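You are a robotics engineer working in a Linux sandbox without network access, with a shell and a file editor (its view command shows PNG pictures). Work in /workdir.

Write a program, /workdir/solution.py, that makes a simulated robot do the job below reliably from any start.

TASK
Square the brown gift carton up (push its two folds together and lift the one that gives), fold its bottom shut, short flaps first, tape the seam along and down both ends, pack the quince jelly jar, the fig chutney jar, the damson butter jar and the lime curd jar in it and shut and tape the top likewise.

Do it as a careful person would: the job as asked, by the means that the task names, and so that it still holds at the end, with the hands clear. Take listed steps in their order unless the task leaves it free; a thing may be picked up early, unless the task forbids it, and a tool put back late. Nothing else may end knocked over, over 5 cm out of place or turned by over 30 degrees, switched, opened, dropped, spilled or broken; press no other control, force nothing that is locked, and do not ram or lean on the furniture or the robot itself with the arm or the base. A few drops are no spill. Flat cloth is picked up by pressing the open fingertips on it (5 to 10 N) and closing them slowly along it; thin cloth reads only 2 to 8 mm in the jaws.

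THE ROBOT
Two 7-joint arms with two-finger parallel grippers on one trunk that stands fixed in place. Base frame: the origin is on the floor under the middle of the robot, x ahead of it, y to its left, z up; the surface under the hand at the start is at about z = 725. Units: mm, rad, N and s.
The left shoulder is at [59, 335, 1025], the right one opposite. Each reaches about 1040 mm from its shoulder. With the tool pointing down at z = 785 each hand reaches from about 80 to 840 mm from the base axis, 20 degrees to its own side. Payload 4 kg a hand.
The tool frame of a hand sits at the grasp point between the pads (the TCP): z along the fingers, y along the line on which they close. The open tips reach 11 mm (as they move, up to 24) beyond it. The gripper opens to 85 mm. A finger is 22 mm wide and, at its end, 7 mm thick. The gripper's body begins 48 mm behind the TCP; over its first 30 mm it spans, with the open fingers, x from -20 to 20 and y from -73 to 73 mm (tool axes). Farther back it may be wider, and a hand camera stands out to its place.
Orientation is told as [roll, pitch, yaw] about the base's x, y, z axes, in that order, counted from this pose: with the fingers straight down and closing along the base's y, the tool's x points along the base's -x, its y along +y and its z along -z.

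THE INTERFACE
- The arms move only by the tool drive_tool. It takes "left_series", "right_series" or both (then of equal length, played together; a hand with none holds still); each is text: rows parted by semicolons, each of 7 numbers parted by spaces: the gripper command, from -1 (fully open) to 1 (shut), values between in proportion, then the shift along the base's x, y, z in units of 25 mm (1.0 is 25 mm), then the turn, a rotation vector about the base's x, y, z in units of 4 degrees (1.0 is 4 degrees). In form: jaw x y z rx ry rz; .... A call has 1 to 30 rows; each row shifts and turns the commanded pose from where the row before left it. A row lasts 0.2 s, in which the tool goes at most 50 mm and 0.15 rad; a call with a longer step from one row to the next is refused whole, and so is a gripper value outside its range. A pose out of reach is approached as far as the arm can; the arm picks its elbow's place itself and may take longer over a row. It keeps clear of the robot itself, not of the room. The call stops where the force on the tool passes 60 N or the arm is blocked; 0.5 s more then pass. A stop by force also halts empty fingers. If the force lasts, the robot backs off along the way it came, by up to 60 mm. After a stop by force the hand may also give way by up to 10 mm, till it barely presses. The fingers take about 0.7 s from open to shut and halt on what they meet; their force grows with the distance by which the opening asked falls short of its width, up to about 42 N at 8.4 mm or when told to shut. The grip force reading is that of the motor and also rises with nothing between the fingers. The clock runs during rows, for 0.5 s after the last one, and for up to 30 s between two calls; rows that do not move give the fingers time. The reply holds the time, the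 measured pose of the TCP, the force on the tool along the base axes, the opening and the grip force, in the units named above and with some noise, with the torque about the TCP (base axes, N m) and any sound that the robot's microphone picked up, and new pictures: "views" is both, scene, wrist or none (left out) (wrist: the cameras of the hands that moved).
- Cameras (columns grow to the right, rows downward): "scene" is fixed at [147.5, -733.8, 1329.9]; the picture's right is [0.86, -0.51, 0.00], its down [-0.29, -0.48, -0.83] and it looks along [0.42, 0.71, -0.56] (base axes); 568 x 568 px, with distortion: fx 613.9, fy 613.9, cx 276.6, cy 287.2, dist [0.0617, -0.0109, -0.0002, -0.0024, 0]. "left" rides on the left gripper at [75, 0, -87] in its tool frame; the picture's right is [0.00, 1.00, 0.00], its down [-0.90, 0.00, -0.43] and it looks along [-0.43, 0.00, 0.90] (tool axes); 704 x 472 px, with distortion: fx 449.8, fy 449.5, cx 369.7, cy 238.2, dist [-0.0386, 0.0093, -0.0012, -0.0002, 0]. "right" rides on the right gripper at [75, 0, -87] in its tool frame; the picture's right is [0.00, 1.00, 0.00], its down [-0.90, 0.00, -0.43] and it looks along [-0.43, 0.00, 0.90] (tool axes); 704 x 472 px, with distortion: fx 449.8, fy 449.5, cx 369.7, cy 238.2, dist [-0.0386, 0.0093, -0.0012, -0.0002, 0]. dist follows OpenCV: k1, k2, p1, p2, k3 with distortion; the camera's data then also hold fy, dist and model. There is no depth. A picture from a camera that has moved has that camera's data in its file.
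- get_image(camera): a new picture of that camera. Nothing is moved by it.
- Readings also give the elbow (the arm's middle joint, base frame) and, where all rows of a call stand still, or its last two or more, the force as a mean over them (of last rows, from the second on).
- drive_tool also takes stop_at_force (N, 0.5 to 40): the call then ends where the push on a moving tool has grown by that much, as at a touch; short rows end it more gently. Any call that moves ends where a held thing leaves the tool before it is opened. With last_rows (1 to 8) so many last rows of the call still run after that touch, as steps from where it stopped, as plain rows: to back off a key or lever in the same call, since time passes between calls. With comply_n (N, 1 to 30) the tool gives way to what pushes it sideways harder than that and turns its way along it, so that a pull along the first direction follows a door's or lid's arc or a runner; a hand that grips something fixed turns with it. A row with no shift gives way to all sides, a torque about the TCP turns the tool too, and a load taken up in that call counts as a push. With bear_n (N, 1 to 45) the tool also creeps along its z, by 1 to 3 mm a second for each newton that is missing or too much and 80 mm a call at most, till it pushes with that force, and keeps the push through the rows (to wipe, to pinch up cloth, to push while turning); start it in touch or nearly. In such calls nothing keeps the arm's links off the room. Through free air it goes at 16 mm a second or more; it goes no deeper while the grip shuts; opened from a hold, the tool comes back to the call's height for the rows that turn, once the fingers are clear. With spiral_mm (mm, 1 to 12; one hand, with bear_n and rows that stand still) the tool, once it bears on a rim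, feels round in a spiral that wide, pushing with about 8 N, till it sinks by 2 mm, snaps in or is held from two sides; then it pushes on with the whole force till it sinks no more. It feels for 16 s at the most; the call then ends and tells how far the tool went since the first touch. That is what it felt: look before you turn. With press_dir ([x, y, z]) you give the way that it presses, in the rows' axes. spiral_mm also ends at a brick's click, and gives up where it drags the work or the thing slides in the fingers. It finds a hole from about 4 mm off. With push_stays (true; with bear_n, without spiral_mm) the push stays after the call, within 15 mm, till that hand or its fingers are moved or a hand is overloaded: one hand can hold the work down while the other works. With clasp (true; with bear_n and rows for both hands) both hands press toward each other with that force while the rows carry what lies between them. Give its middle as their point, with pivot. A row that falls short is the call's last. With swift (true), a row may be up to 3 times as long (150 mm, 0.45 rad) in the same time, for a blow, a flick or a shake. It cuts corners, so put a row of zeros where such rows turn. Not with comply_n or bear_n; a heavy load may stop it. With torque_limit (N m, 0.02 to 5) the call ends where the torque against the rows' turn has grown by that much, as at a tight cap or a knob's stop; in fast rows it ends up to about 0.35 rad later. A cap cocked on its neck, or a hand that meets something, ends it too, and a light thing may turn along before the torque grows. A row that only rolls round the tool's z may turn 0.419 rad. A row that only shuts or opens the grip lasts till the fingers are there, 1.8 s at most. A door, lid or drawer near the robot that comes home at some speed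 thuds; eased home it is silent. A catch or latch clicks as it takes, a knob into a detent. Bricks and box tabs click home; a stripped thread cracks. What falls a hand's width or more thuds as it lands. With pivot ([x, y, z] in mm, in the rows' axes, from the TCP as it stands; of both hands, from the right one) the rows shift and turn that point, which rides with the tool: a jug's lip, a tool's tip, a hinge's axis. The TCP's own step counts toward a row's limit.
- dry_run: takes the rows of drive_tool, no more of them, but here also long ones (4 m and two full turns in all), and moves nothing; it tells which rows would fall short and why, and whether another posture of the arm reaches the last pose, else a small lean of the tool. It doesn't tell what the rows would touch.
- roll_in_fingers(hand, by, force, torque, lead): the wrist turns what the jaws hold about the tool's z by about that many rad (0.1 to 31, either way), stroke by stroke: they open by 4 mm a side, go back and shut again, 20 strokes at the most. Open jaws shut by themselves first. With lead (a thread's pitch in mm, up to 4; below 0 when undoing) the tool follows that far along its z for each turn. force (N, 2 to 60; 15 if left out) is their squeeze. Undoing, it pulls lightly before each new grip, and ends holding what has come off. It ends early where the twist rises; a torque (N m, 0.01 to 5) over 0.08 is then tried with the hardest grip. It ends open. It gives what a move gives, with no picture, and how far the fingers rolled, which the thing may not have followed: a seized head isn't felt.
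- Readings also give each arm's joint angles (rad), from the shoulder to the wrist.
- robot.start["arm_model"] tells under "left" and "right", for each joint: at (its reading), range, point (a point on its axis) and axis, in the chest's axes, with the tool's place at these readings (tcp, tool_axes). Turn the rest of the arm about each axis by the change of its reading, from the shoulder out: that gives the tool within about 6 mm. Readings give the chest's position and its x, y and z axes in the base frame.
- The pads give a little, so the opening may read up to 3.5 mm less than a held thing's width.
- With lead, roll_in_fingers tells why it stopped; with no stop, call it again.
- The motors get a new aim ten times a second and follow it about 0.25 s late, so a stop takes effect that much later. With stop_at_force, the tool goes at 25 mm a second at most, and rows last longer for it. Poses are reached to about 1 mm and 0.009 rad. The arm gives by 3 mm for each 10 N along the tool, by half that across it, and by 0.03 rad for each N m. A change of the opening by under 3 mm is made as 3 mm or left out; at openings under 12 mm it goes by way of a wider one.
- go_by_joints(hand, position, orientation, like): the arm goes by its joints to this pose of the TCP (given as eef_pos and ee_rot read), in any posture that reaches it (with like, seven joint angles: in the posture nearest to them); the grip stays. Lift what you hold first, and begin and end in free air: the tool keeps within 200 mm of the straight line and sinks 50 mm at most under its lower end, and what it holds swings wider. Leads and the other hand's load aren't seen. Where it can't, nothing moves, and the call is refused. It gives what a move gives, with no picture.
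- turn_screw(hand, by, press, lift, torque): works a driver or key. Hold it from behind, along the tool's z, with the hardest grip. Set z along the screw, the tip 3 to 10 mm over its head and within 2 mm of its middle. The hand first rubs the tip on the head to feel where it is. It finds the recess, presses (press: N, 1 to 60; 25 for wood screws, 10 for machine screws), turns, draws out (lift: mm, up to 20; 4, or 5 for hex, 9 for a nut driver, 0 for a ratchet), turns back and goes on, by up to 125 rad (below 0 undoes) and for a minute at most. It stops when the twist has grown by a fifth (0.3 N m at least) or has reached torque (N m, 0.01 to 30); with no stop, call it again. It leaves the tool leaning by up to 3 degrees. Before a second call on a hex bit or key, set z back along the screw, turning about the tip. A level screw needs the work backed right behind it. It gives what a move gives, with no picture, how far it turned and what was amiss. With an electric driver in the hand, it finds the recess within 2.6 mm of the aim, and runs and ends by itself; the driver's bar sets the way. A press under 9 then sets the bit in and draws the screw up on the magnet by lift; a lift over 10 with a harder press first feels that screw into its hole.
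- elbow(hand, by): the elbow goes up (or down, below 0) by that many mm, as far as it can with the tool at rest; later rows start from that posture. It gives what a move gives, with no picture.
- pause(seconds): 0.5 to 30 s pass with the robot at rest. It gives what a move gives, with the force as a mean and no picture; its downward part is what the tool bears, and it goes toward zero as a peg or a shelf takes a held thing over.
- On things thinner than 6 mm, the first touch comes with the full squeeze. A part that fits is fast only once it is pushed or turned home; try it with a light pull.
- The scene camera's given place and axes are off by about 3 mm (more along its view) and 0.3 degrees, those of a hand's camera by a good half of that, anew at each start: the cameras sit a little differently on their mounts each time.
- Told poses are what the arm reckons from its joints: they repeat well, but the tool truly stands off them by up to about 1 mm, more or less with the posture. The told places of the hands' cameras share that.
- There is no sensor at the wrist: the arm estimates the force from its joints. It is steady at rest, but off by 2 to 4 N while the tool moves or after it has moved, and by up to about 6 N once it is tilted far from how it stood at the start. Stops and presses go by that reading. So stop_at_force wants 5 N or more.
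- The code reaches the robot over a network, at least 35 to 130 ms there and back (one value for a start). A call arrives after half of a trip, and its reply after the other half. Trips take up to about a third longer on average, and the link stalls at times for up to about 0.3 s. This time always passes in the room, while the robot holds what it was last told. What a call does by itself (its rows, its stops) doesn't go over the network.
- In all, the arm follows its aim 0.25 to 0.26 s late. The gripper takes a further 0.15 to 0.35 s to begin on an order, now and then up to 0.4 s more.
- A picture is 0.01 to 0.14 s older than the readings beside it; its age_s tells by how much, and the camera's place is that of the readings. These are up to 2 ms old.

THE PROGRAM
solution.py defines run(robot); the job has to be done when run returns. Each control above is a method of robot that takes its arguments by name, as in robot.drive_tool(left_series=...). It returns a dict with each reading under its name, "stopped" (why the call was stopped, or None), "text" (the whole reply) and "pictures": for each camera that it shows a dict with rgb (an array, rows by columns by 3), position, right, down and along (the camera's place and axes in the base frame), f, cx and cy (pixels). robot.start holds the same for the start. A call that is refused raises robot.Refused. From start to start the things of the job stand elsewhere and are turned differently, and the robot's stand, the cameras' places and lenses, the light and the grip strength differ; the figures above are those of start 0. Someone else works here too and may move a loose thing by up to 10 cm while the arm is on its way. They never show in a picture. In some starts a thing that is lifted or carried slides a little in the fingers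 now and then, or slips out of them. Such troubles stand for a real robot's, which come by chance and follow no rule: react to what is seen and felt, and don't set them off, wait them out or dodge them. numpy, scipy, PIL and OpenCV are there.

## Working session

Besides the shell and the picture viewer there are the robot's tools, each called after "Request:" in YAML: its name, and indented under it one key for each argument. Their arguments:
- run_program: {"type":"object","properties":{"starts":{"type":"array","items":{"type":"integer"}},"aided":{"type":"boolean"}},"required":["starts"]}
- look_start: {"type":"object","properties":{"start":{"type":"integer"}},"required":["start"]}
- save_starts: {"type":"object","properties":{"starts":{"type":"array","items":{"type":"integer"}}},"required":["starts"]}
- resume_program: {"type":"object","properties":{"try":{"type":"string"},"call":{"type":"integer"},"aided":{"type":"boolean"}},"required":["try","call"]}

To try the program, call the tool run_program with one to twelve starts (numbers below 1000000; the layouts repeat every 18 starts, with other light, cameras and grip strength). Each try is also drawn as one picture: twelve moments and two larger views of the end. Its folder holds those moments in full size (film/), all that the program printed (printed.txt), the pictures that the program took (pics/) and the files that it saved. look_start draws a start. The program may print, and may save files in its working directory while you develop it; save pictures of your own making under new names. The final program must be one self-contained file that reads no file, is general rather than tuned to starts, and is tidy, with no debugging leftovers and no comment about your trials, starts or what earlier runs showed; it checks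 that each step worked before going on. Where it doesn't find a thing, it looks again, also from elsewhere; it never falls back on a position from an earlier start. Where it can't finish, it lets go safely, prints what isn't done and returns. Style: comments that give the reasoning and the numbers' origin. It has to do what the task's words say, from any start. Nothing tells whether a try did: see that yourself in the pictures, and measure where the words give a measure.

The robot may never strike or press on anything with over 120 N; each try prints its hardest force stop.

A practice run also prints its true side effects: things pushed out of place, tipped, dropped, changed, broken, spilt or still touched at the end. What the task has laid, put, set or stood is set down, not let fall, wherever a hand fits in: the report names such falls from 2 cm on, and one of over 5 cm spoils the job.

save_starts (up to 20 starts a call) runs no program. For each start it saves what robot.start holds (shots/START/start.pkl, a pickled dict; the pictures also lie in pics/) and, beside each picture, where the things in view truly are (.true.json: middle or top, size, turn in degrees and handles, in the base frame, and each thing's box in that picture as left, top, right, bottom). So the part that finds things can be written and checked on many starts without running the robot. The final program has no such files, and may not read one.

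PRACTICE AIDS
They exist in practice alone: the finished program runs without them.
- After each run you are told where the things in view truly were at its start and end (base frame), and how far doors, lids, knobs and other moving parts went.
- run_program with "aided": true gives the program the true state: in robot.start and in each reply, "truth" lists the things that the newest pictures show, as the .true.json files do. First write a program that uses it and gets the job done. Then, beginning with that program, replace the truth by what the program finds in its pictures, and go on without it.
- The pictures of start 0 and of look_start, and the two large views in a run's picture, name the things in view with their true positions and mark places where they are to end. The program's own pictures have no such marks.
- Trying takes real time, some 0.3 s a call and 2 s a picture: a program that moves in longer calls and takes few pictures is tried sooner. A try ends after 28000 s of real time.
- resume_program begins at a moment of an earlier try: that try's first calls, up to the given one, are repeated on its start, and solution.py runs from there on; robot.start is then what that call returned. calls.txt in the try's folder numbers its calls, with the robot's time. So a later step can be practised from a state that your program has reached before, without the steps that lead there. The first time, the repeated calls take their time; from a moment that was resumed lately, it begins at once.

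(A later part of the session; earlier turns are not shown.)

View /workdir/runs/057_start69/film.png

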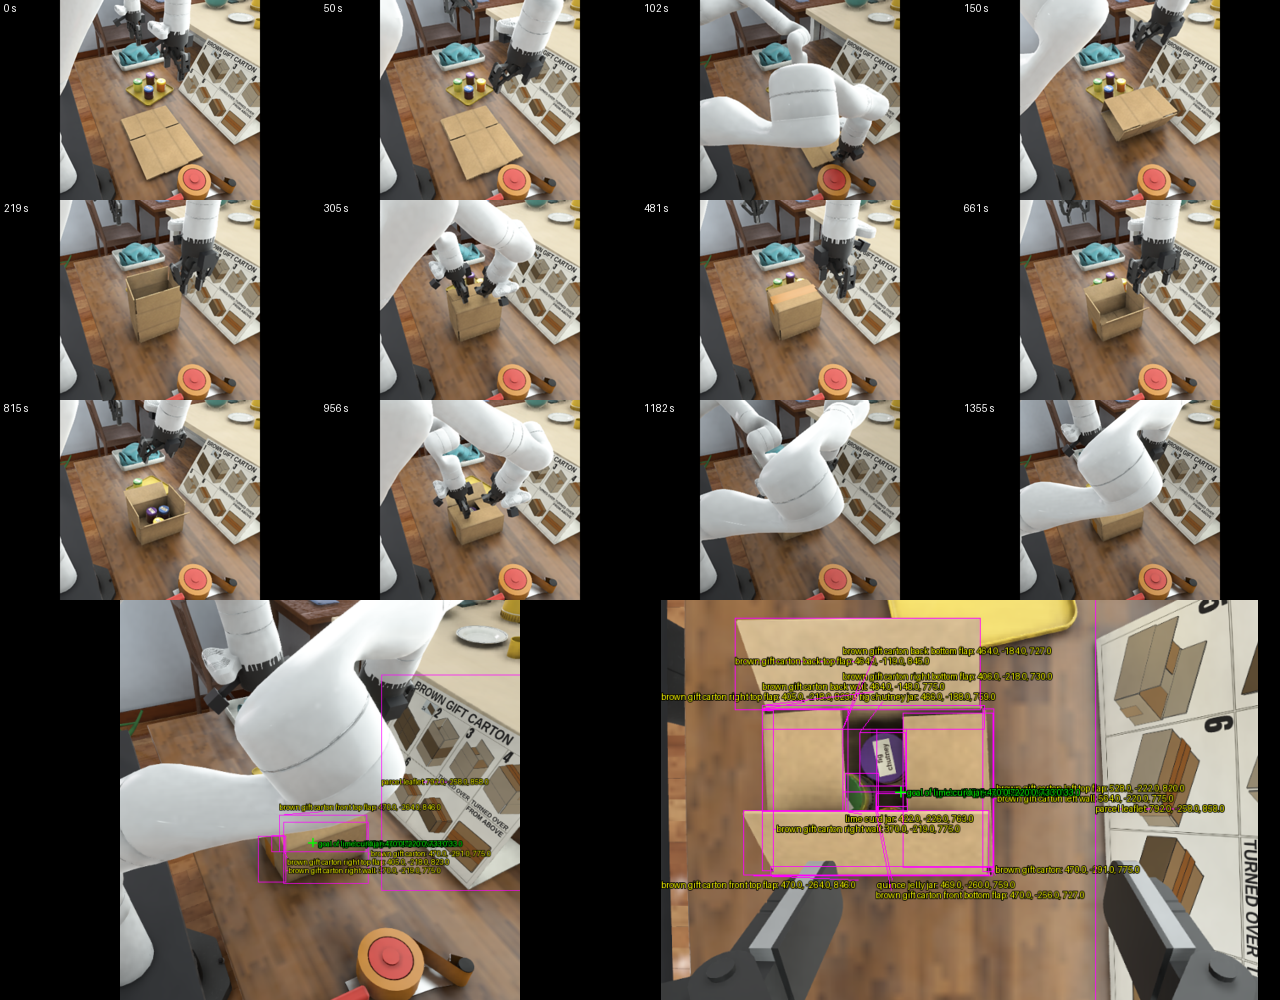

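```bash
cd /workdir; sed -n 420,482p runs/057_start69/log.txt | cut -c1-230; grep -h "find_box top" runs/057_start*/log.txt | awk '{print $NF, $0}' | grep -o "\[[-0-9]*, [-0-9]*, [-0-9]*, [-0-9]*, [-0-9]*\])" | sort | uniq -c | sort -rn | head -40
```

```text
[352] 844 rest:825 L(457,-237,990) F-1,-1,-0 w62.3 R*(480,-430,1080) F1,1,-1 w85.2 Ty0.1
[353] 844 rest:825 L(457,-237,989) F-1,-1,-0 w62.3 R*(480,-430,1080) F-0,1,-0 w85.2 Ty-0.03
[354] 848 rest:826 L*(450,149,1079) F-1,1,-1 w62.9 R(480,-430,1080) F1,1,0 w85.2 Ty0.1
[355] 850 rest:826 L*(450,149,1080) F-0,0,-0 w62.3 R(480,-430,1080) F1,0,-0 w85.2 Ty0.21
[356] 851 look_at_box:1052 L(450,149,1080) F-0,0,-0 w62.3 R*(458,-268,1093) F-0,1,2 w85.2 Ty-0.15
#41 find_box top [457.1, -237.1, 823.0] -2.4  ([0.35, 0.35, 0.88, 0.88], [-2, 0, -56, 0, -38]) ERR [-0.4, 0.9, 0.0] -0.0
#41 find_jar lime curd [411.2, -234.0, 791.0] 0.3  1.0 ERR [-0.8, 1.0, 0.0] 0.3
== ('shut', 'top') 356
[357] 855 rest:825 L(450,149,1080) F-0,0,-0 w62.9 R*(481,-429,1080) F-1,2,-0 w85.2 Ty-0.31
[358] 857 rest:825 L(450,149,1080) F0,1,0 w62.9 R*(480,-430,1079) F0,2,-2 w85.2 Ty-0.12
[359] 858 rest:826 L*(450,150,1080) F-0,1,-0 w62.9 R(480,-430,1080) F0,2,-2 w85.2 Ty-0.1
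[360] 869 rest:826 L*(450,150,1080) F1,-0,1 w62.9 R(480,-430,1079) F-0,2,-1 w85.2 Ty-0.21
[361] 871 look_at_box:1052 L(450,150,1080) F1,-0,1 w62.9 R*(456,-268,1093) F0,0,1 w85.2 Ty-0.13
#42 find_box top [457.3, -237.6, 823.0] -2.5  ([0.36, 0.37, 0.88, 0.87], [-3, 0, -55, 0, -38]) ERR [-0.2, 0.4, 0.0] -0.1
[362] 874 fold:1104 L(450,150,1080) F1,-0,2 w62.9 R*(480,-429,1081) F0,2,0 w85.2 Ty-0.19
[363] 881 fold:1104 L(450,150,1080) F1,-0,2 w62.9 R*(480,-429,1080) F-2,1,-0 w85.2 Ty-0.26
[364] 884 fold:1111 L*(323,-232,896) F1,-1,0 w0.0 R*(593,-244,894) F0,2,0 w0.0 Ty-0.24
[365] 888 fold:1112 L*(403,-235,842) F1,0,7 w0.0 R*(515,-241,840) F-0,1,5 w0.0 Ty-0.22
[366] 894 fold:1113 L(403,-235,841) F1,0,6 w0.0 R(515,-241,840) F0,1,4 w0.0 Ty-0.24
[367] 896 fold:1114 L*(382,-234,901) F0,-0,1 w0.0 R*(534,-241,900) F-1,1,-2 w0.0 Ty-0.1
[368] 901 fold:1121 L(382,-234,901) F0,1,1 w0.0 R*(487,-400,869) F1,2,2 w0.0 Ty-0.11
[369] 908 fold:1125 L*(439,-178,960) F-0,-0,2 w85.2 R(487,-400,869) F0,2,1 w0.0 Ty-0.21
[370] 910 fold:1125 L*(459,-213,892) F-2,-0,0 w85.2 R(487,-400,869) F-1,1,1 w0.0 Ty-0.41
[371] 912 fold:1128 L*(460,-213,826) F-0,-0,6 w85.9 R(487,-400,869) F-1,1,1 w0.0 Ty-0.42
[372] 919 fold:1130 L(459,-213,826) F-1,-1,6 w85.6 R*(492,-278,853) F1,3,6 w0.0 Ty-0.19
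[373] 920 fold:1132 L(459,-213,826) F-1,-1,6 w85.6 R*(492,-277,851) F0,2,6 w0.0 Ty-0.15
[374] 921 fold:1132 L(459,-213,826) F-1,-1,6 w85.6 R*(492,-277,850) F-0,2,10 w0.0 Ty-0.14
[375] 922 fold:1132 L(459,-213,826) F-1,-1,6 w85.6 R*(492,-277,850) F-1,2,13 w0.0 Ty-0.11
[376] 923 fold:1132 L(459,-213,826) F-1,-1,6 w85.6 R*(492,-278,850) F-1,2,15 w0.0 Ty-0.09
[377] 924 fold:1132 L(459,-213,827) F-1,-1,5 w85.6 R*(492,-278,850) F-2,1,20 w0.0 Ty-0.07
[378] 926 fold:1135 L*(460,-184,929) F0,0,0 w85.2 R(492,-278,850) F-2,1,20 w0.0 Ty-0.09
[379] 933 fold:1137 L*(405,-74,953) F1,-0,0 w76.3 R(492,-278,850) F-2,1,20 w0.0 Ty-0.08
[380] 936 fold:1137 L*(412,-127,878) F-0,2,2 w76.3 R(492,-278,850) F-2,1,21 w0.0 Ty-0.08
[381] 940 fold:1140 L*(407,-234,851) F0,0,1 w50.5 R(492,-278,850) F-2,2,20 w0.0 Ty-0.1
[382] 942 hold_seam:1098 L*(407,-233,850) F0,-0,1 w50.5 R(492,-278,850) F-2,1,20 w0.0 Ty-0.1
[383] 942 hold_seam:1098 L*(407,-234,848) F-0,-1,1 w50.5 R(492,-278,850) F-2,1,20 w0.0 Ty-0.09
[384] 944 hold_seam:1098 L*(407,-234,847) F-0,-0,2 w50.5 R(492,-278,850) F-2,1,20 w0.0 Ty-0.1
[385] 945 hold_seam:1098 L*(407,-233,846) F-0,-0,4 w50.5 R(492,-278,850) F-2,1,20 w0.0 Ty-0.09
[386] 946 hold_seam:1098 L*(407,-234,846) F0,-0,5 w50.5 R(492,-278,850) F-2,2,20 w0.0 Ty-0.09
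[387] 947 hold_seam:1098 L*(407,-234,846) F-1,-0,6 w50.8 R(492,-278,850) F-2,2,20 w0.0 Ty-0.09
[388] 948 hold_seam:1098 L*(407,-235,846) F-1,-1,9 w50.8 R(492,-278,850) F-2,2,20 w0.0 Ty-0.1
[389] 949 hold_seam:1098 L*(407,-236,845) F-2,-2,10 w51.1 R(492,-278,850) F-2,2,20 w0.0 Ty-0.1
[390] 950 hold_seam:1098 L*(407,-236,845) F-0,-2,11 w51.1 R(492,-278,850) F-2,2,20 w0.0 Ty-0.1
[391] 951 hold_seam:1098 L*(407,-237,844) F-1,-2,12 w51.5 R(492,-278,850) F-2,2,20 w0.0 Ty-0.11
[392] 952 hold_seam:1098 L*(407,-238,844) F-1,-3,12 w51.5 R(492,-278,850) F-2,2,20 w0.0 Ty-0.09
[393] 953 hold_seam:1098 L*(407,-238,844) F-0,-4,14 w52.1 R(492,-278,850) F-2,2,20 w0.0 Ty-0.1
[394] 954 hold_seam:1098 L*(407,-238,844) F-1,-4,15 w52.4 R(492,-278,850) F-2,2,20 w0.0 Ty-0.1
[395] 956 fold:1142 L(408,-239,844) F-2,-4,16 w51.1 R*(489,-331,940) F-0,2,1 w0.0 Ty-0.18
[396] 959 fold:1143 L(408,-239,844) F-2,-4,16 w51.1 R*(562,-393,1013) F-1,0,0 w0.0 Ty-0.18
[397] 963 shut:1089 L(408,-239,844) F-2,-4,15 w51.1 R*(518,-269,982) F1,2,0 w85.2 Ty-0.19
#43 find_box top None ([0.0, 0.0], [-3, 90, 90, 90, 90]) true [457.5, -238.0, 823.0] -2.4 
[398] 964 shut:1089 L(408,-239,844) F-2,-4,16 w51.1 R*(534,-294,1033) F0,2,-0 w85.2 Ty0.02
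#44 find_box top None ([0.1, 0.14], [5, 90, 90, 90, 90]) true [457.5, -238.0, 823.0] -2.4 
[399] 966 shut:1089 L(407,-239,844) F-2,-4,16 w51.1 R*(543,-254,952) F-0,2,0 w85.2 Ty-0.29
#45 find_box top None ([0.0, 0.0], [-2, 90, 90, 90, 90]) true [457.5, -238.0, 823.0] -2.4 
== ('let_go', None) 399
[400] 968 let_go:836 L*(408,-239,847) F-1,0,3 w66.7 R(543,-254,953) F-0,2,0 w85.2 Ty-0.3
[401] 969 let_go:838 L*(398,-233,880) F0,0,-0 w66.0 R(543,-254,952) F-0,2,0 w85.2 Ty-0.3
[402] 971 let_go:839 L*(399,-233,1040) F0,-0,-0 w66.0 R(543,-254,952) F0,2,0 w85.2 Ty-0.25
[403] 972 let_go:836 L(399,-233,1039) F0,-0,0 w66.0 R*(543,-254,952) F0,2,0 w85.2 Ty-0.26
[404] 973 let_go:838 L(399,-233,1039) F0,-0,0 w66.0 R*(544,-276,998) F-0,2,0 w85.2 Ty-0.1
[405] 974 let_go:839 L(399,-233,1039) F0,-0,0 w66.0 R*(543,-275,1040) F1,1,-2 w85.2 Ty-0.1
== ('shut', 'top') 405
     23 [-3, 90, 90, 90, 90])
     15 [-3, 0, -37, 0, -38])
     12 [-3, 0, -38, 0, -38])
     11 [-3, 1, -36, 1, -36])
      9 [-3, 1, -36, 1, -35])
      6 [-3, 0, -39, 0, -39])
      5 [-3, 0, 1, 1, 1])
      4 [-3, 0, -35, 0, -37])
      4 [-2, 90, 90, 90, 90])
      4 [-2, 0, -37, 0, -38])
      3 [-3, 1, -37, 0, -37])
      3 [-3, 1, -36, 0, -37])
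      3 [-3, 0, -37, 0, -37])
      3 [-3, 0, -36, 0, -37])
      3 [-3, -1, -39, 0, -39])
      3 [-2, 1, -37, 0, -38])
      2 [0, 90, 90, 90, 90])
      2 [-3, 1, 1, 1, 1])
      2 [-3, 0, 0, 0, 0])
      2 [-3, 0, -37, 0, -36])
      2 [-3, -1, 0, 1, 0])
      2 [-3, -1, 0, 0, 0])
      1 [5, 90, 90, 90, 90])
      1 [-4, 90, 90, 90, 90])
      1 [-3, 88, 64, 91, 55])
      1 [-3, 88, 62, 91, 56])
      1 [-3, 87, 64, 91, 55])
      1 [-3, 87, 63, 91, 56])
      1 [-3, 87, 62, 90, 56])
      1 [-3, 86, 69, 86, 67])
      1 [-3, 86, 69, 85, 67])
      1 [-3, 85, 67, 85, 66])
      1 [-3, 1, 1, 0, 0])
      1 [-3, 1, -37, 0, -38])
      1 [-3, 1, -37, 0, -36])
      1 [-3, 1, -35, 1, -35])
      1 [-3, 0, 1, 1, 0])
      1 [-3, 0, 0, 1, 1])
      1 [-3, 0, 0, 0, 1])
      1 [-3, 0, -55, 0, -38])
```

```bash
cd /workdir; sed -n 394,420p runs/057_start69/log.txt | cut -c1-260; grep -n "pack the quince" -B2 -A2 runs/057_start66/printed.txt; awk '/== \(.pack., .quince/{f=1} f' runs/057_start66/log.txt | cut -c1-200 | sed -n 8,45p | grep -v "rest:"
```

```text
[332] 793 rest:826 L*(449,150,1080) F0,-0,-1 w62.3 R(480,-430,1080) F-0,-0,2 w85.2 Ty-0.01
[333] 795 rest:826 L*(450,150,1080) F0,0,1 w62.3 R(480,-430,1080) F-1,1,1 w85.2 Ty-0.08
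[334] 796 look_at_box:1052 L(450,150,1080) F0,0,1 w62.3 R*(465,-248,1092) F-1,1,0 w85.2 Ty-0.4
#38 find_box top [458.4, -236.8, 823.0] -2.3  ([0.36, 0.36, 0.86, 0.87], [-2, 0, -57, 0, -37]) ERR [0.9, 1.2, 0.0] 0.1
#38 find_jar damson butter [512.8, -214.6, 791.0] -0.3  1.0 ERR [1.8, 2.4, 0.0] -0.3
== ('pack', 'lime curd') 334
[335] 800 rest:825 L(450,150,1080) F0,0,1 w62.3 R*(480,-429,1079) F0,1,-0 w85.2 Ty-0.23
[336] 802 rest:825 L(450,150,1080) F0,0,1 w62.3 R*(480,-430,1080) F0,0,-0 w85.2 Ty0.04
[337] 804 rest:826 L*(450,149,1080) F1,0,1 w62.3 R(480,-430,1080) F0,0,-0 w85.2 Ty0.04
[338] 813 rest:826 L*(450,150,1080) F1,-0,-0 w62.3 R(480,-430,1080) F0,0,-0 w85.2 Ty0.04
[339] 815 look_at_box:1052 L(450,150,1080) F1,-0,-0 w62.3 R*(458,-268,1093) F1,0,1 w85.2 Ty-0.13
#39 find_box top [457.7, -237.3, 823.0] -2.3  ([0.35, 0.36, 0.9, 0.9], [-2, 1, -56, 0, -38]) ERR [0.2, 0.7, 0.0] 0.1
#39 find_jar lime curd None 0.0 0.0 0.0 0.0 true [488.0, 40.0, 791.0] 0.0 
[340] 819 pack:1333 L(450,150,1080) F1,-0,-1 w62.3 R*(481,-429,1080) F0,2,-0 w85.2 Ty-0.14
[341] 821 pack:1333 L(450,150,1080) F0,0,-0 w62.3 R*(480,-430,1080) F-1,1,-0 w85.2 Ty-0.36
[342] 824 pack:1335 L*(488,40,889) F-0,1,0 w85.2 R(480,-430,1080) F0,1,-1 w85.2 Ty-0.09
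#40 find_jar lime curd [488.0, 39.5, 791.0] -3.2  1.0 ERR [0.0, -0.5, 0.0] -3.2
[343] 826 pack:1339 L*(488,40,829) F-1,-0,1 w72.5 R(480,-430,1080) F1,2,-1 w85.2 Ty0.12
[344] 828 pack:1340 L*(488,40,779) F0,1,2 w72.5 R(480,-430,1080) F0,2,-1 w85.2 Ty-0.04
[345] 830 pack:1340 L*(488,40,779) F0,1,2 w49.3 R(480,-430,1080) F0,2,-1 w85.2 Ty-0.03
[346] 834 pack:1359 L*(435,-236,900) F-1,-1,-1 w49.3 R(480,-431,1080) F0,1,-1 w85.2 Ty0.03
[347] 836 set_down:1345 L*(412,-235,807) F0,-2,-0 w49.3 R(480,-431,1080) F0,1,-1 w85.2 Ty0.03
[348] 838 set_down:1346 L*(412,-235,782) F0,1,2 w49.3 R(480,-431,1080) F1,0,-1 w85.2 Ty0.03 stopped in row 1 (left hand): the force on the tool changed by as much as was asked; the commanded pose now lies on the row's line, as far along as th
[349] 840 set_down:1348 L*(412,-235,782) F0,1,1 w62.9 R(480,-431,1080) F1,0,-1 w85.2 Ty0.04
[350] 841 set_down:1349 L*(411,-235,841) F0,1,0 w62.3 R(480,-431,1080) F1,0,-1 w85.2 Ty0.04
[351] 842 pack:1362 L*(457,-237,990) F-1,-1,-0 w62.3 R(480,-431,1080) F0,0,-1 w85.2 Ty0.01
[352] 844 rest:825 L(457,-237,990) F-1,-1,-0 w62.3 R*(480,-430,1080) F1,1,-1 w85.2 Ty0.1
1:pack the quince jelly jar: the quince jelly jar does not stand in the carton
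2-The carton is packed, shut and taped.
#27 find_jar quince jelly None 0.4 0.28 0.28 0.3 true [519.0, 85.0, 791.0] 0.0 
[258] 618 pack:1333 L(450,150,1080) F-1,-1,2 w50.0 R*(481,-429,1080) F-1,-0,2 w85.2 Ty0.0
[259] 620 pack:1333 L(450,150,1080) F-0,-0,2 w50.0 R*(480,-430,1080) F1,0,2 w85.2 Ty0.29
[260] 623 pack:1335 L*(520,85,889) F-1,-1,2 w84.8 R(480,-430,1080) F1,1,1 w85.2 Ty0.24
#28 find_jar quince jelly [519.1, 86.5, 791.0] -2.0  1.0 ERR [0.1, 1.5, 0.0] -2.0
[261] 624 pack:1339 L*(519,86,829) F-0,0,2 w72.0 R(480,-430,1080) F1,1,1 w85.2 Ty0.25
[262] 626 pack:1340 L*(519,87,779) F-2,-0,2 w72.0 R(480,-430,1080) F1,1,1 w85.2 Ty0.24
[263] 629 pack:1340 L*(519,87,779) F-2,-0,2 w49.2 R(480,-430,1080) F1,1,1 w85.2 Ty0.25
[264] 633 pack:1359 L*(460,-219,900) F-2,-2,-1 w49.2 R(480,-430,1080) F0,0,1 w85.2 Ty0.14
[265] 634 set_down:1345 L*(461,-238,807) F-2,-1,1 w49.2 R(480,-430,1080) F0,0,1 w85.2 Ty0.13
[266] 636 set_down:1346 L*(462,-238,778) F1,1,6 w49.2 R(480,-430,1080) F0,0,1 w85.2 Ty0.13
[267] 638 set_down:1348 L*(462,-238,778) F1,-0,3 w62.0 R(480,-430,1080) F0,0,1 w85.2 Ty0.13
[268] 640 set_down:1349 L*(461,-238,842) F-2,0,1 w62.0 R(480,-430,1080) F0,0,1 w85.2 Ty0.13
[269] 641 pack:1362 L*(460,-201,990) F-3,-0,-0 w62.0 R(480,-430,1080) F1,-0,1 w85.2 Ty0.21
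[274] 651 look_at_box:1052 L(450,150,1080) F-2,1,2 w62.0 R*(461,-232,1093) F-0,-0,1 w85.2 Ty-0.01
#29 find_box top [460.2, -200.9, 823.0] -0.0  ([0.45, 0.33, 0.88, 0.9], [-3, 1, -36, 1, -36]) ERR [-0.8, -0.9, 0.0] -0.0
#29 find_jar quince jelly None 0.2 0.49 0.35 0.48 true [461.0, -239.0, 791.0] 0.0 
== ('let_go', None) 274
[275] 654 let_go:836 L*(450,150,1080) F-2,0,2 w76.8 R(461,-232,1092) F-0,-0,1 w85.2 Ty0.01
[276] 655 let_go:836 L(450,150,1080) F-2,0,2 w76.8 R*(461,-232,1092) F-0,-0,1 w85.2 Ty0.0
== ('pack', 'quince jelly') 276
[281] 663 look_at_box:1052 L(450,150,1080) F-1,1,2 w76.8 R*(460,-232,1093) F-0,-0,2 w85.2 Ty0.04
#30 find_box top [460.3, -201.0, 823.0] -0.0  ([0.43, 0.29, 0.85, 0.89], [-3, 1, -36, 1, -36]) ERR [-0.7, -1.0, 0.0] -0.0
#30 find_jar quince jelly [461.1, -240.5, 791.0] -0.7  0.34 0.32 0.31 0.77 ERR [0.1, -1.5, 0.0] -0.7
== ('pack', 'fig chutney') 281
[286] 681 look_at_box:1052 L(450,150,1080) F-2,-0,3 w76.8 R*(460,-232,1093) F-0,-0,2 w85.2 Ty0.07
```

```bash
cd /workdir; sed -n 371,394p runs/057_start69/log.txt | cut -c1-260; grep -E "^3(1[2-9]|2[0-9]) " runs/057_start69/joints.txt; ls runs/057_start69/film runs/057_start69/pics | head -100 | tr '\n' ' '
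```

```text
== ('pack', 'damson butter') 312
[313] 754 rest:825 L(450,150,1080) F1,-0,0 w62.9 R*(480,-430,1081) F0,3,-0 w85.2 Ty0.0
[314] 755 rest:825 L(450,150,1080) F1,-0,0 w62.9 R*(480,-431,1080) F1,1,-1 w85.2 Ty0.16
[315] 756 rest:826 L*(450,150,1080) F1,0,0 w62.9 R(480,-430,1080) F1,1,-1 w85.2 Ty0.17
[316] 761 rest:826 L*(450,150,1080) F1,-0,2 w62.9 R(480,-431,1080) F0,1,-1 w85.2 Ty0.05
[317] 763 look_at_box:1052 L(450,150,1080) F1,-1,2 w62.9 R*(465,-248,1093) F-0,2,2 w85.2 Ty-0.32
#36 find_box top [465.1, -217.9, 823.0] 0.1  ([0.35, 0.21, 0.86, 0.87], [-2, 0, -37, 0, -38]) ERR [0.1, 1.1, 0.0] 0.1
#36 find_jar damson butter [514.4, -40.9, 791.0] -0.3  1.0 ERR [0.4, 1.1, 0.0] -0.3
[318] 766 pack:1333 L(450,150,1080) F1,-1,2 w62.9 R*(480,-430,1080) F-0,2,2 w85.2 Ty-0.25
[319] 768 pack:1333 L(450,150,1080) F1,-0,2 w62.9 R*(480,-430,1080) F-0,1,0 w85.2 Ty-0.09
[320] 770 pack:1335 L*(515,-42,888) F1,-0,1 w85.2 R(480,-430,1080) F-0,0,0 w85.2 Ty-0.07
#37 find_jar damson butter [515.1, -40.8, 791.0] 1.8  1.0 ERR [1.1, 1.2, 0.0] 1.8
[321] 772 pack:1339 L*(516,-41,831) F1,2,4 w72.5 R(480,-430,1080) F-1,-0,1 w85.2 Ty-0.12
[322] 774 pack:1340 L*(517,-40,781) F2,0,6 w72.5 R(480,-430,1080) F-1,-0,1 w85.2 Ty-0.11
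[323] 776 pack:1340 L*(515,-40,780) F1,1,5 w49.9 R(480,-430,1080) F-1,-0,1 w85.2 Ty-0.13
[324] 780 pack:1359 L*(489,-217,900) F1,-0,0 w49.9 R(480,-430,1080) F0,0,1 w85.2 Ty0.11
[325] 782 set_down:1345 L*(512,-217,807) F1,-1,-0 w49.9 R(480,-430,1080) F1,1,1 w85.2 Ty0.12
[326] 783 set_down:1346 L*(512,-218,806) F-0,-1,0 w49.9 R(480,-430,1080) F1,0,0 w85.2 Ty0.15 stopped in row 1 (left hand): the force on the tool changed by as much as was asked; the commanded pose now lies on the row's line, as far along as th
[327] 785 set_down:1348 L*(512,-217,807) F1,-3,2 w62.0 R(480,-430,1080) F1,0,0 w85.2 Ty0.14
[328] 786 set_down:1349 L*(511,-217,842) F1,0,1 w62.3 R(480,-430,1080) F1,1,0 w85.2 Ty0.11
[329] 788 pack:1362 L*(464,-218,990) F2,-1,1 w62.3 R(480,-430,1080) F-0,1,1 w85.2 Ty-0.07
[330] 789 rest:825 L(464,-218,990) F2,-1,1 w62.3 R*(480,-430,1080) F-0,1,1 w85.2 Ty-0.07
[331] 790 rest:825 L(464,-218,990) F1,-1,1 w62.3 R*(480,-430,1080) F-0,1,1 w85.2 Ty-0.06
[332] 793 rest:826 L*(449,150,1080) F0,-0,-1 w62.3 R(480,-430,1080) F-0,-0,2 w85.2 Ty-0.01
312 look_at_box:1052 -9,23,-51,80,18,85,48 -55,33,-81,86,10,78,67
313 rest:825 -9,23,-51,80,18,85,48 -66,43,-79,74,18,91,83
314 rest:825 -9,23,-51,80,18,85,48 -55,32,-72,79,30,90,76
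315 rest:826 -9,23,-51,80,18,85,48 -55,32,-72,79,30,90,76
316 rest:826 -10,24,-54,80,19,86,137 -55,32,-72,79,30,90,76
317 look_at_box:1052 -10,24,-54,80,19,86,137 -54,34,-81,86,11,78,67
318 pack:1333 -10,24,-54,80,19,86,137 -66,44,-79,74,18,92,84
319 pack:1333 -10,24,-54,80,19,86,137 -55,32,-72,79,30,90,76
320 pack:1335 20,52,-42,66,34,73,120 -55,32,-72,79,30,90,76
321 pack:1339 22,51,-37,80,41,57,110 -55,32,-72,79,30,90,76
322 pack:1340 23,55,-35,82,44,51,107 -55,32,-72,79,30,90,76
323 pack:1340 23,55,-35,82,44,51,107 -55,32,-72,79,30,90,76
324 pack:1359 45,62,-35,38,38,83,113 -55,32,-72,79,30,90,76
325 set_down:1345 44,69,-33,40,39,74,113 -55,32,-72,79,30,90,76
326 set_down:1346 44,69,-33,40,39,74,113 -55,32,-72,79,30,90,76
327 set_down:1348 44,69,-33,39,39,75,113 -55,32,-72,79,30,90,76
328 set_down:1349 44,67,-34,38,38,77,114 -55,32,-72,79,30,90,76
329 pack:1362 40,50,-39,49,32,76,110 -55,32,-72,79,30,90,76
runs/057_start69/film: 00_0s.png 01_50s.png 02_102s.png 03_150s.png 04_219s.png 05_305s.png 06_481s.png 07_661s.png 08_815s.png 09_956s.png 10_1182s.png 11_1355s.png  runs/057_start69/pics: 000_left.json 000_left.png 000_right.json 000_right.png 000_scene.json 000_scene.png 007_left.json 007_left.png 008_left.json 008_left.png 012_right.json 012_right.png 013_right.json 013_right.png 018_right.json 018_right.png 025_right.json 025_right.png 026_right.json 026_right.png 051_right.json 051_right.png 082_right.json 082_right.png 087_right.json 087_right.png 118_right.json 118_right.png 123_right.json 123_right.png 164_right.json 164_right.png 168_right.json 168_right.png 169_right.json 169_right.png 173_right.json 173_right.png 177_right.json 177_right.png 179_right.json 179_right.png 247_right.json 247_right.png 251_right.json 251_right.png 254_right.json 254_right.png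 260_right.json 260_right.png 279_right.json 279_right.png 284_right.json 284_right.png 296_right.json 296_right.png 302_right.json 302_right.png 305_left.json 305_left.png 319_right.json 319_right.png 322_left.json 322_left.png 337_right.json 337_right.png 342_right.json 342_right.png 345_left.json 345_left.png 360_right.json 360_right.png 365_right.json 365_right.png 368_left.json 368_left.png 383_right.json 383_right.png 388_right.json 388_right.png 392_left.json 392_left.png 406_right.json 406_right.png 412_right.json 
```

```bash
cd /workdir; awk '/== \(.shut., .top/{f=1} f' runs/057_start78/log.txt | grep -v "rest:" | cut -c1-250 | sed -n '30,75p'; grep -h "left the tool" runs/05[5-7]*/log.txt | cut -c1-150
```

```text
[370] 886 hold_seam:1098 L*(416,-202,847) F1,-1,8 w48.8 R(502,-238,850) F-4,1,20 w0.0 Ty-0.35
[371] 887 hold_seam:1098 L*(416,-202,847) F0,-0,10 w48.8 R(502,-238,850) F-4,1,19 w0.0 Ty-0.36
[372] 888 hold_seam:1098 L*(416,-202,847) F0,0,12 w49.2 R(502,-238,850) F-4,1,19 w0.0 Ty-0.35
[373] 889 hold_seam:1098 L*(416,-202,847) F-0,1,14 w49.2 R(502,-238,850) F-4,1,19 w0.0 Ty-0.36
[374] 890 hold_seam:1098 L*(416,-202,847) F-1,2,16 w49.2 R(502,-238,850) F-4,1,19 w0.0 Ty-0.34
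[375] 892 fold:1142 L(416,-202,847) F-1,2,17 w49.2 R*(502,-292,938) F-2,1,-2 w0.0 Ty-0.32
[376] 896 fold:1143 L(416,-202,847) F-1,2,17 w49.2 R*(577,-350,1013) F-0,-1,-0 w0.0 Ty-0.25
[377] 899 shut:1089 L(416,-202,847) F-1,2,17 w49.2 R*(527,-232,982) F-2,1,-2 w85.1 Ty-0.47
#41 find_box top [466.3, -199.8, 823.0] -0.0  ([0.98, 0.97], [-3, 90, 90, 90, 90]) ERR [-0.2, 0.2, 0.0] -0.0
[378] 901 take_gun:1149 L(416,-202,847) F-1,3,17 w49.2 R*(479,-430,1080) F-2,1,-2 w85.1 Ty-0.5
[379] 906 take_gun:1149 L(416,-202,847) F-1,2,17 w49.2 R*(481,-430,1080) F-1,1,1 w85.1 Ty-0.18
[380] 907 take_gun:1150 L(416,-202,847) F-1,2,17 w49.2 R*(443,-586,1047) F-2,0,-0 w85.1 Ty-0.44
#42 find_gun [466.5, -586.4, 754.0] 5.0  0.95 
[381] 910 take_gun:1150 L(416,-202,847) F-1,2,16 w49.2 R*(441,-586,876) F-1,0,-1 w85.1 Ty-0.1
#43 find_gun [469.6, -585.5, 754.0] 4.9  0.73 ERR [4.6, 0.5, 0.0] -0.1
[382] 912 take_gun:1152 L(416,-202,847) F-2,2,17 w49.2 R*(422,-608,814) F-1,0,1 w50.4 Ty-0.35
[383] 915 take_gun:1153 L(416,-202,847) F-2,2,17 w49.2 R*(421,-607,754) F-1,-0,0 w50.4 Ty-0.42
[384] 917 take_gun:1153 L(416,-202,847) F-2,2,17 w49.2 R*(421,-607,754) F-0,-0,-0 w22.1 Ty-0.29
[385] 918 take_gun:1160 L(416,-202,847) F-2,2,17 w49.2 R*(421,-607,754) F1,0,1 w22.1 Ty0.3
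#44 find_slide [ 1.54 -1.07 -0.02] 1.0 
[386] 921 take_gun:1162 L(416,-203,851) F-0,-0,6 w48.8 R*(438,-568,796) F-2,-0,-2 w0.0 Ty-0.35 stopped in row 11 (right hand): the held thing left the tool; the commanded pose is now the measured one
[387] 922 take_gun:1162 L*(416,-203,846) F-2,2,20 w49.7 R(438,-568,796) F-2,-0,-2 w0.0 Ty-0.35
== ('let_go', None) 387
[388] 925 let_go:836 L*(416,-206,854) F-0,0,7 w65.1 R(438,-568,796) F-1,-0,-1 w0.0 Ty-0.29
[389] 926 let_go:838 L*(407,-199,881) F1,-1,0 w64.9 R(438,-568,796) F-1,-0,-1 w0.0 Ty-0.29
[390] 927 let_go:839 L*(407,-200,1036) F2,-2,0 w64.9 R(438,-568,796) F-1,-0,-1 w0.0 Ty-0.22
[391] 929 let_go:836 L(408,-200,1036) F2,-2,1 w64.9 R*(438,-568,796) F-2,0,-1 w14.7 Ty-0.35
[392] 930 let_go:838 L(408,-200,1036) F2,-2,2 w64.9 R*(451,-601,832) F-2,1,-2 w14.7 Ty-0.15
[393] 933 let_go:839 L(408,-200,1036) F-1,-2,-0 w64.9 R*(450,-601,962) F-2,-0,-2 w14.7 Ty-0.13 right hand out of reach, approached as far as the arm can: row 4 (row 4: joint 6 at its end (1 is at the shoulder); short by 9.0 mm and 0.0 rad)
== ('shut', 'top') 393
== ('let_go', None) 394
[395] 935 let_go:836 L*(408,-200,1036) F0,-2,-0 w80.7 R(450,-601,967) F-2,0,-2 w14.7 Ty-0.18
[396] 937 let_go:836 L(408,-200,1036) F0,-2,-0 w80.7 R*(450,-601,967) F-2,0,-2 w29.9 Ty-0.17
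[397] 938 let_go:838 L(408,-200,1036) F0,-1,-0 w80.7 R*(451,-603,969) F-2,-0,-2 w29.9 Ty-0.08 right hand out of reach, approached as far as the arm can: row 1 (row 1: joint 6 at its end (1 is at the shoulder); short by 22.0 mm and 0.0 rad)
== ('shut', 'top') 397
== ('let_go', None) 398
[399] 940 let_go:836 L*(408,-200,1036) F1,-2,1 w85.1 R(450,-603,973) F-2,-1,-2 w29.9 Ty-0.16
[400] 942 let_go:836 L(408,-200,1036) F1,-2,1 w85.1 R*(450,-603,973) F-1,-1,-2 w44.9 Ty-0.16
[401] 943 let_go:838 L(408,-200,1036) F1,-2,1 w85.1 R*(450,-604,974) F-2,-1,-2 w44.9 Ty-0.15 right hand out of reach, approached as far as the arm can: row 1 (row 1: joint 6 at its end (1 is at the shoulder); short by 24.0 mm and 0.0 rad)
== ('shut', 'top') 401
== ('let_go', None) 402
[403] 945 let_go:836 L*(408,-200,1036) F1,-2,1 w85.1 R(450,-604,977) F-2,-1,-2 w44.9 Ty-0.12
[404] 946 let_go:836 L(408,-200,1036) F1,-2,1 w85.1 R*(450,-604,977) F-2,0,-2 w60.0 Ty-0.17
[405] 947 let_go:838 L(408,-200,1036) F1,-2,1 w85.1 R*(451,-605,979) F-2,1,-3 w60.0 Ty-0.36 right hand out of reach, approached as far as the arm can: row 1 (row 1: joint 6 at its end (1 is at the shoulder); short by 24.0 mm and 0.0 rad)
== ('shut', 'top') 405
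== ('let_go', None) 406
[340] 830 pack:1300 L*(363,63,924) F-0,1,-2 w45.2 R(480,-430,1080) F-2,0,-1 w85.2 Ty-0.38 stopped in row 5 (left hand): the held thing left the tool; 
[427] 1010 put_gun_back:1166 L(404,-74,915) F0,0,0 w0.0 R*(417,-433,830) F2,-1,-0 w0.0 Ty-0.29 stopped in row 8 (right hand): the held thing left the 
[140] 337 take_gun:1148 L(409,-203,919) F-1,-0,5 w50.8 R*(516,-415,896) F-2,-3,-3 w0.0 Ty-0.02 stopped in row 29 (right hand): the held thing left the
[281] 630 take_gun:1148 L(398,-193,918) F0,-0,8 w50.9 R*(558,-419,938) F2,0,-1 w0.0 Ty0.04 stopped in row 30 (right hand): the held thing left the too
[264] 650 pack:1359 L*(602,-15,907) F0,-0,-0 w45.0 R(480,-430,1080) F1,1,-0 w85.2 Ty0.03 stopped in row 4 (left hand): the held thing left the tool; t
[386] 921 take_gun:1162 L(416,-203,851) F-0,-0,6 w48.8 R*(438,-568,796) F-2,-0,-2 w0.0 Ty-0.35 stopped in row 11 (right hand): the held thing left the
```

View /workdir/runs/057_start31/film.png

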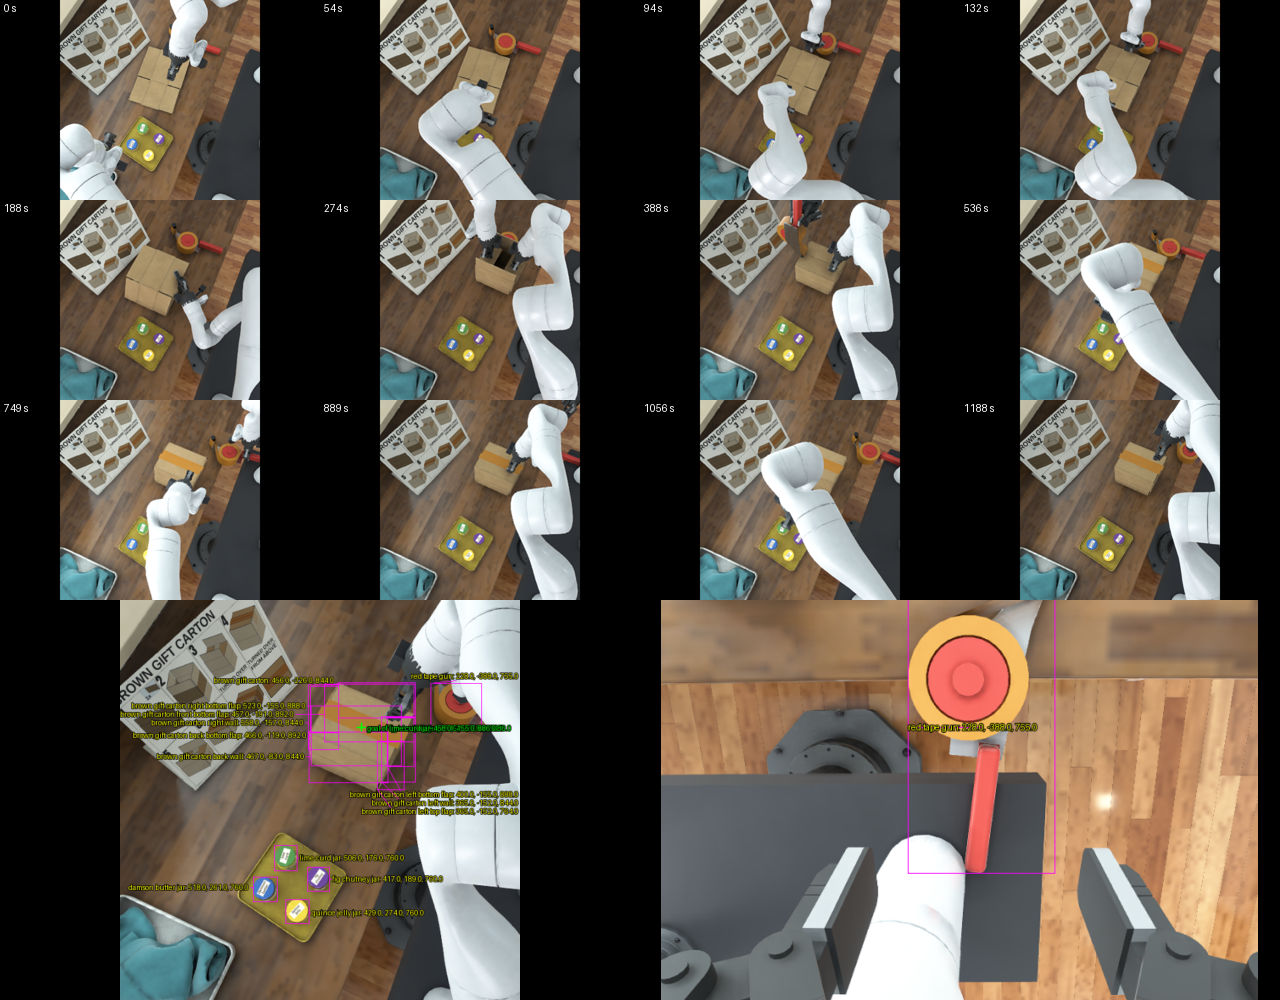

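```bash
cd /workdir; grep -E "put_gun_back|find_gun|find_tape|find_slide|==" runs/057_start31/log.txt | cut -c1-240 | head -70
```

```text
== ('survey', None) 0
#3 find_gun [461.3, -348.9, 754.0] 0.6  0.73 ERR [0.3, -0.9, 0.0] -0.4
#4 find_gun [460.8, -348.6, 754.0] 1.3  0.92 ERR [-0.2, -0.6, 0.0] 0.3
#5 find_gun [462.4, -348.5, 754.0] 1.5  0.91 ERR [1.4, -0.5, 0.0] 0.5
== ('square_up', None) 13
== ('let_go', None) 41
== ('square_up', None) 47
== ('stand_up', None) 75
== ('shut', 'bottom') 104
#14 find_gun [453.8, -359.4, 754.0] 0.3  0.91 
#15 find_gun [456.4, -360.2, 754.0] 0.4  0.7 ERR [3.4, -1.2, 0.0] 0.4
#16 find_slide [ 1.61 -3.19 -0.35] 1.0 
#17 find_slide [ 2.99 -3.78  3.69] 1.0 
#18 find_slide [ 3.29 -3.06  3.54] 1.0 
[212] 455 put_gun_back:1179 L(397,-98,914) F0,2,14 w0.0 R*(298,-157,1156) F2,2,-5 w22.0 Ty-0.31
[213] 457 put_gun_back:1180 L*(398,-32,983) F3,0,-0 w0.0 R(298,-157,1155) F1,2,-4 w22.0 Ty-0.31
[214] 460 put_gun_back:1181 L(398,-33,983) F1,3,0 w0.0 R*(460,-402,1151) F3,2,-5 w22.0 Ty-0.38 heard: snap
[215] 462 put_gun_back:1183 L(398,-33,983) F2,3,1 w0.0 R*(468,-418,1005) F4,-0,-3 w22.0 Ty-0.28
[216] 464 put_gun_back:1187 L(398,-33,983) F2,3,1 w0.0 R*(467,-417,935) F1,-0,-3 w22.0 Ty-0.06
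[217] 466 put_gun_back:1188 L(398,-33,983) F2,3,1 w0.0 R*(467,-416,881) F3,-1,-3 w22.0 Ty0.0
[218] 468 put_gun_back:1187 L(398,-33,983) F2,2,2 w0.0 R*(419,-384,962) F2,0,-4 w22.0 Ty-0.18
[219] 471 put_gun_back:1188 L(398,-33,983) F2,2,2 w0.0 R*(419,-383,908) F2,1,-3 w22.0 Ty-0.09
[220] 478 put_gun_back:1193 L(398,-33,983) F1,2,3 w0.0 R*(288,-381,775) F-0,2,-0 w22.0 Ty-0.17
[221] 480 put_gun_back:1194 L(398,-33,983) F1,2,3 w0.0 R*(288,-381,774) F1,2,1 w49.8 Ty0.03
[222] 481 put_gun_back:1195 L(398,-33,983) F1,2,2 w0.0 R*(287,-380,974) F-0,2,-1 w49.8 Ty-0.15
#20 find_tape 1 [1. 1.] 0.53 0.67 
#21 find_tape 1 [1. 1.] 0.71 0.6 
#22 find_tape -1 [0.33 0.  ] 1.0 1.07 
== ('let_go', None) 233
== ('shut', 'bottom') 235
#24 find_tape 1 [1. 1.] 0.54 0.67 
#25 find_tape 1 [1. 1.] 0.72 0.6 
#26 find_tape -1 [0.33 0.  ] 1.0 1.07 
#28 find_gun [333.5, -370.3, 754.0] 2.0  0.9 
#29 find_gun [333.1, -370.7, 754.0] 1.9  0.91 ERR [0.1, -1.7, 0.0] -0.1
#30 find_gun [336.7, -370.1, 754.0] 2.0  0.6 ERR [3.7, -1.1, 0.0] -0.0
#31 find_slide [ 1.8  -3.33 -0.57] 1.0 
#32 find_slide [ 2.72 -3.34  3.42] 1.0 
#33 find_slide [ 3.13 -3.05  3.8 ] 1.0 
[328] 726 put_gun_back:1179 L(397,-96,914) F0,2,13 w0.0 R*(304,-150,1155) F2,1,-4 w22.0 Ty-0.51
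[329] 728 put_gun_back:1180 L*(398,-31,985) F1,2,-0 w0.0 R(304,-150,1155) F2,1,-4 w22.0 Ty-0.42
[330] 730 put_gun_back:1181 L(398,-31,985) F3,0,-0 w0.0 R*(464,-398,1152) F3,0,-4 w22.0 Ty-0.49 heard: snap
[331] 733 put_gun_back:1183 L(398,-31,985) F1,2,1 w0.0 R*(414,-413,1005) F4,0,-3 w22.0 Ty-0.11
[332] 735 put_gun_back:1187 L(398,-31,985) F1,2,1 w0.0 R*(414,-414,936) F2,1,-3 w22.0 Ty-0.2
[333] 738 put_gun_back:1188 L(398,-31,985) F1,1,1 w0.0 R*(414,-414,881) F2,1,-3 w22.0 Ty0.02
[334] 740 put_gun_back:1187 L(398,-31,985) F1,1,1 w0.0 R*(365,-380,963) F2,0,-2 w22.0 Ty-0.11
[335] 742 put_gun_back:1188 L(398,-31,985) F1,1,1 w0.0 R*(365,-380,908) F2,-1,-2 w22.0 Ty0.01
[336] 749 put_gun_back:1193 L(398,-31,985) F0,1,0 w0.0 R*(174,-388,780) F0,2,-0 w22.0 Ty-0.13
[337] 750 put_gun_back:1193 L(398,-31,985) F1,-0,2 w0.0 R*(174,-391,778) F1,1,-1 w22.0 Ty0.02 right hand out of reach, approached as far as the arm can: row 1 (row 1: joint 4 at its end (1 is at the shoulder); short by 4.0 mm and 0.035 rad)
[338] 752 put_gun_back:1194 L(398,-31,985) F1,-0,2 w0.0 R*(174,-391,777) F1,1,1 w50.5 Ty0.19
[339] 754 put_gun_back:1195 L(398,-31,985) F1,0,1 w0.0 R*(174,-391,977) F-0,0,0 w50.5 Ty-0.01
#35 find_tape 1 [1. 1.] 0.52 0.66 
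#36 find_tape 1 [1. 1.] 0.69 0.61 
#37 find_tape -1 [0.33 0.  ] 1.01 1.08 
== ('let_go', None) 350
== ('shut', 'bottom') 352
#39 find_tape 1 [1. 1.] 0.52 0.67 
#40 find_tape 1 [1. 1.] 0.76 0.6 
#41 find_tape -1 [0.5 0. ] 1.01 1.07 
#43 find_gun [226.6, -378.1, 754.0] -2.0  0.9 ERR [0.6, -0.1, -2.0] 0.0
#44 find_gun [226.9, -378.7, 754.0] -2.1  0.89 ERR [0.9, -0.7, -2.0] -0.1
#45 find_gun [228.4, -379.4, 754.0] -2.4  0.9 ERR [2.4, -1.4, -2.0] -0.4
== ('let_go', None) 383
== ('shut', 'bottom') 389
#47 find_tape 1 [1. 1.] 0.52 0.66 
#48 find_tape 1 [1. 1.] 0.73 0.6 
#49 find_tape -1 [0.33 0.  ] 1.02 1.07 
#51 find_gun [228.3, -381.4, 754.0] -3.7  0.9 ERR [1.3, -0.4, -2.0] 0.3
#52 find_gun [228.6, -382.5, 754.0] -3.9  0.91 ERR [1.6, -1.5, -2.0] 0.1
== ('let_go', None) 420
```

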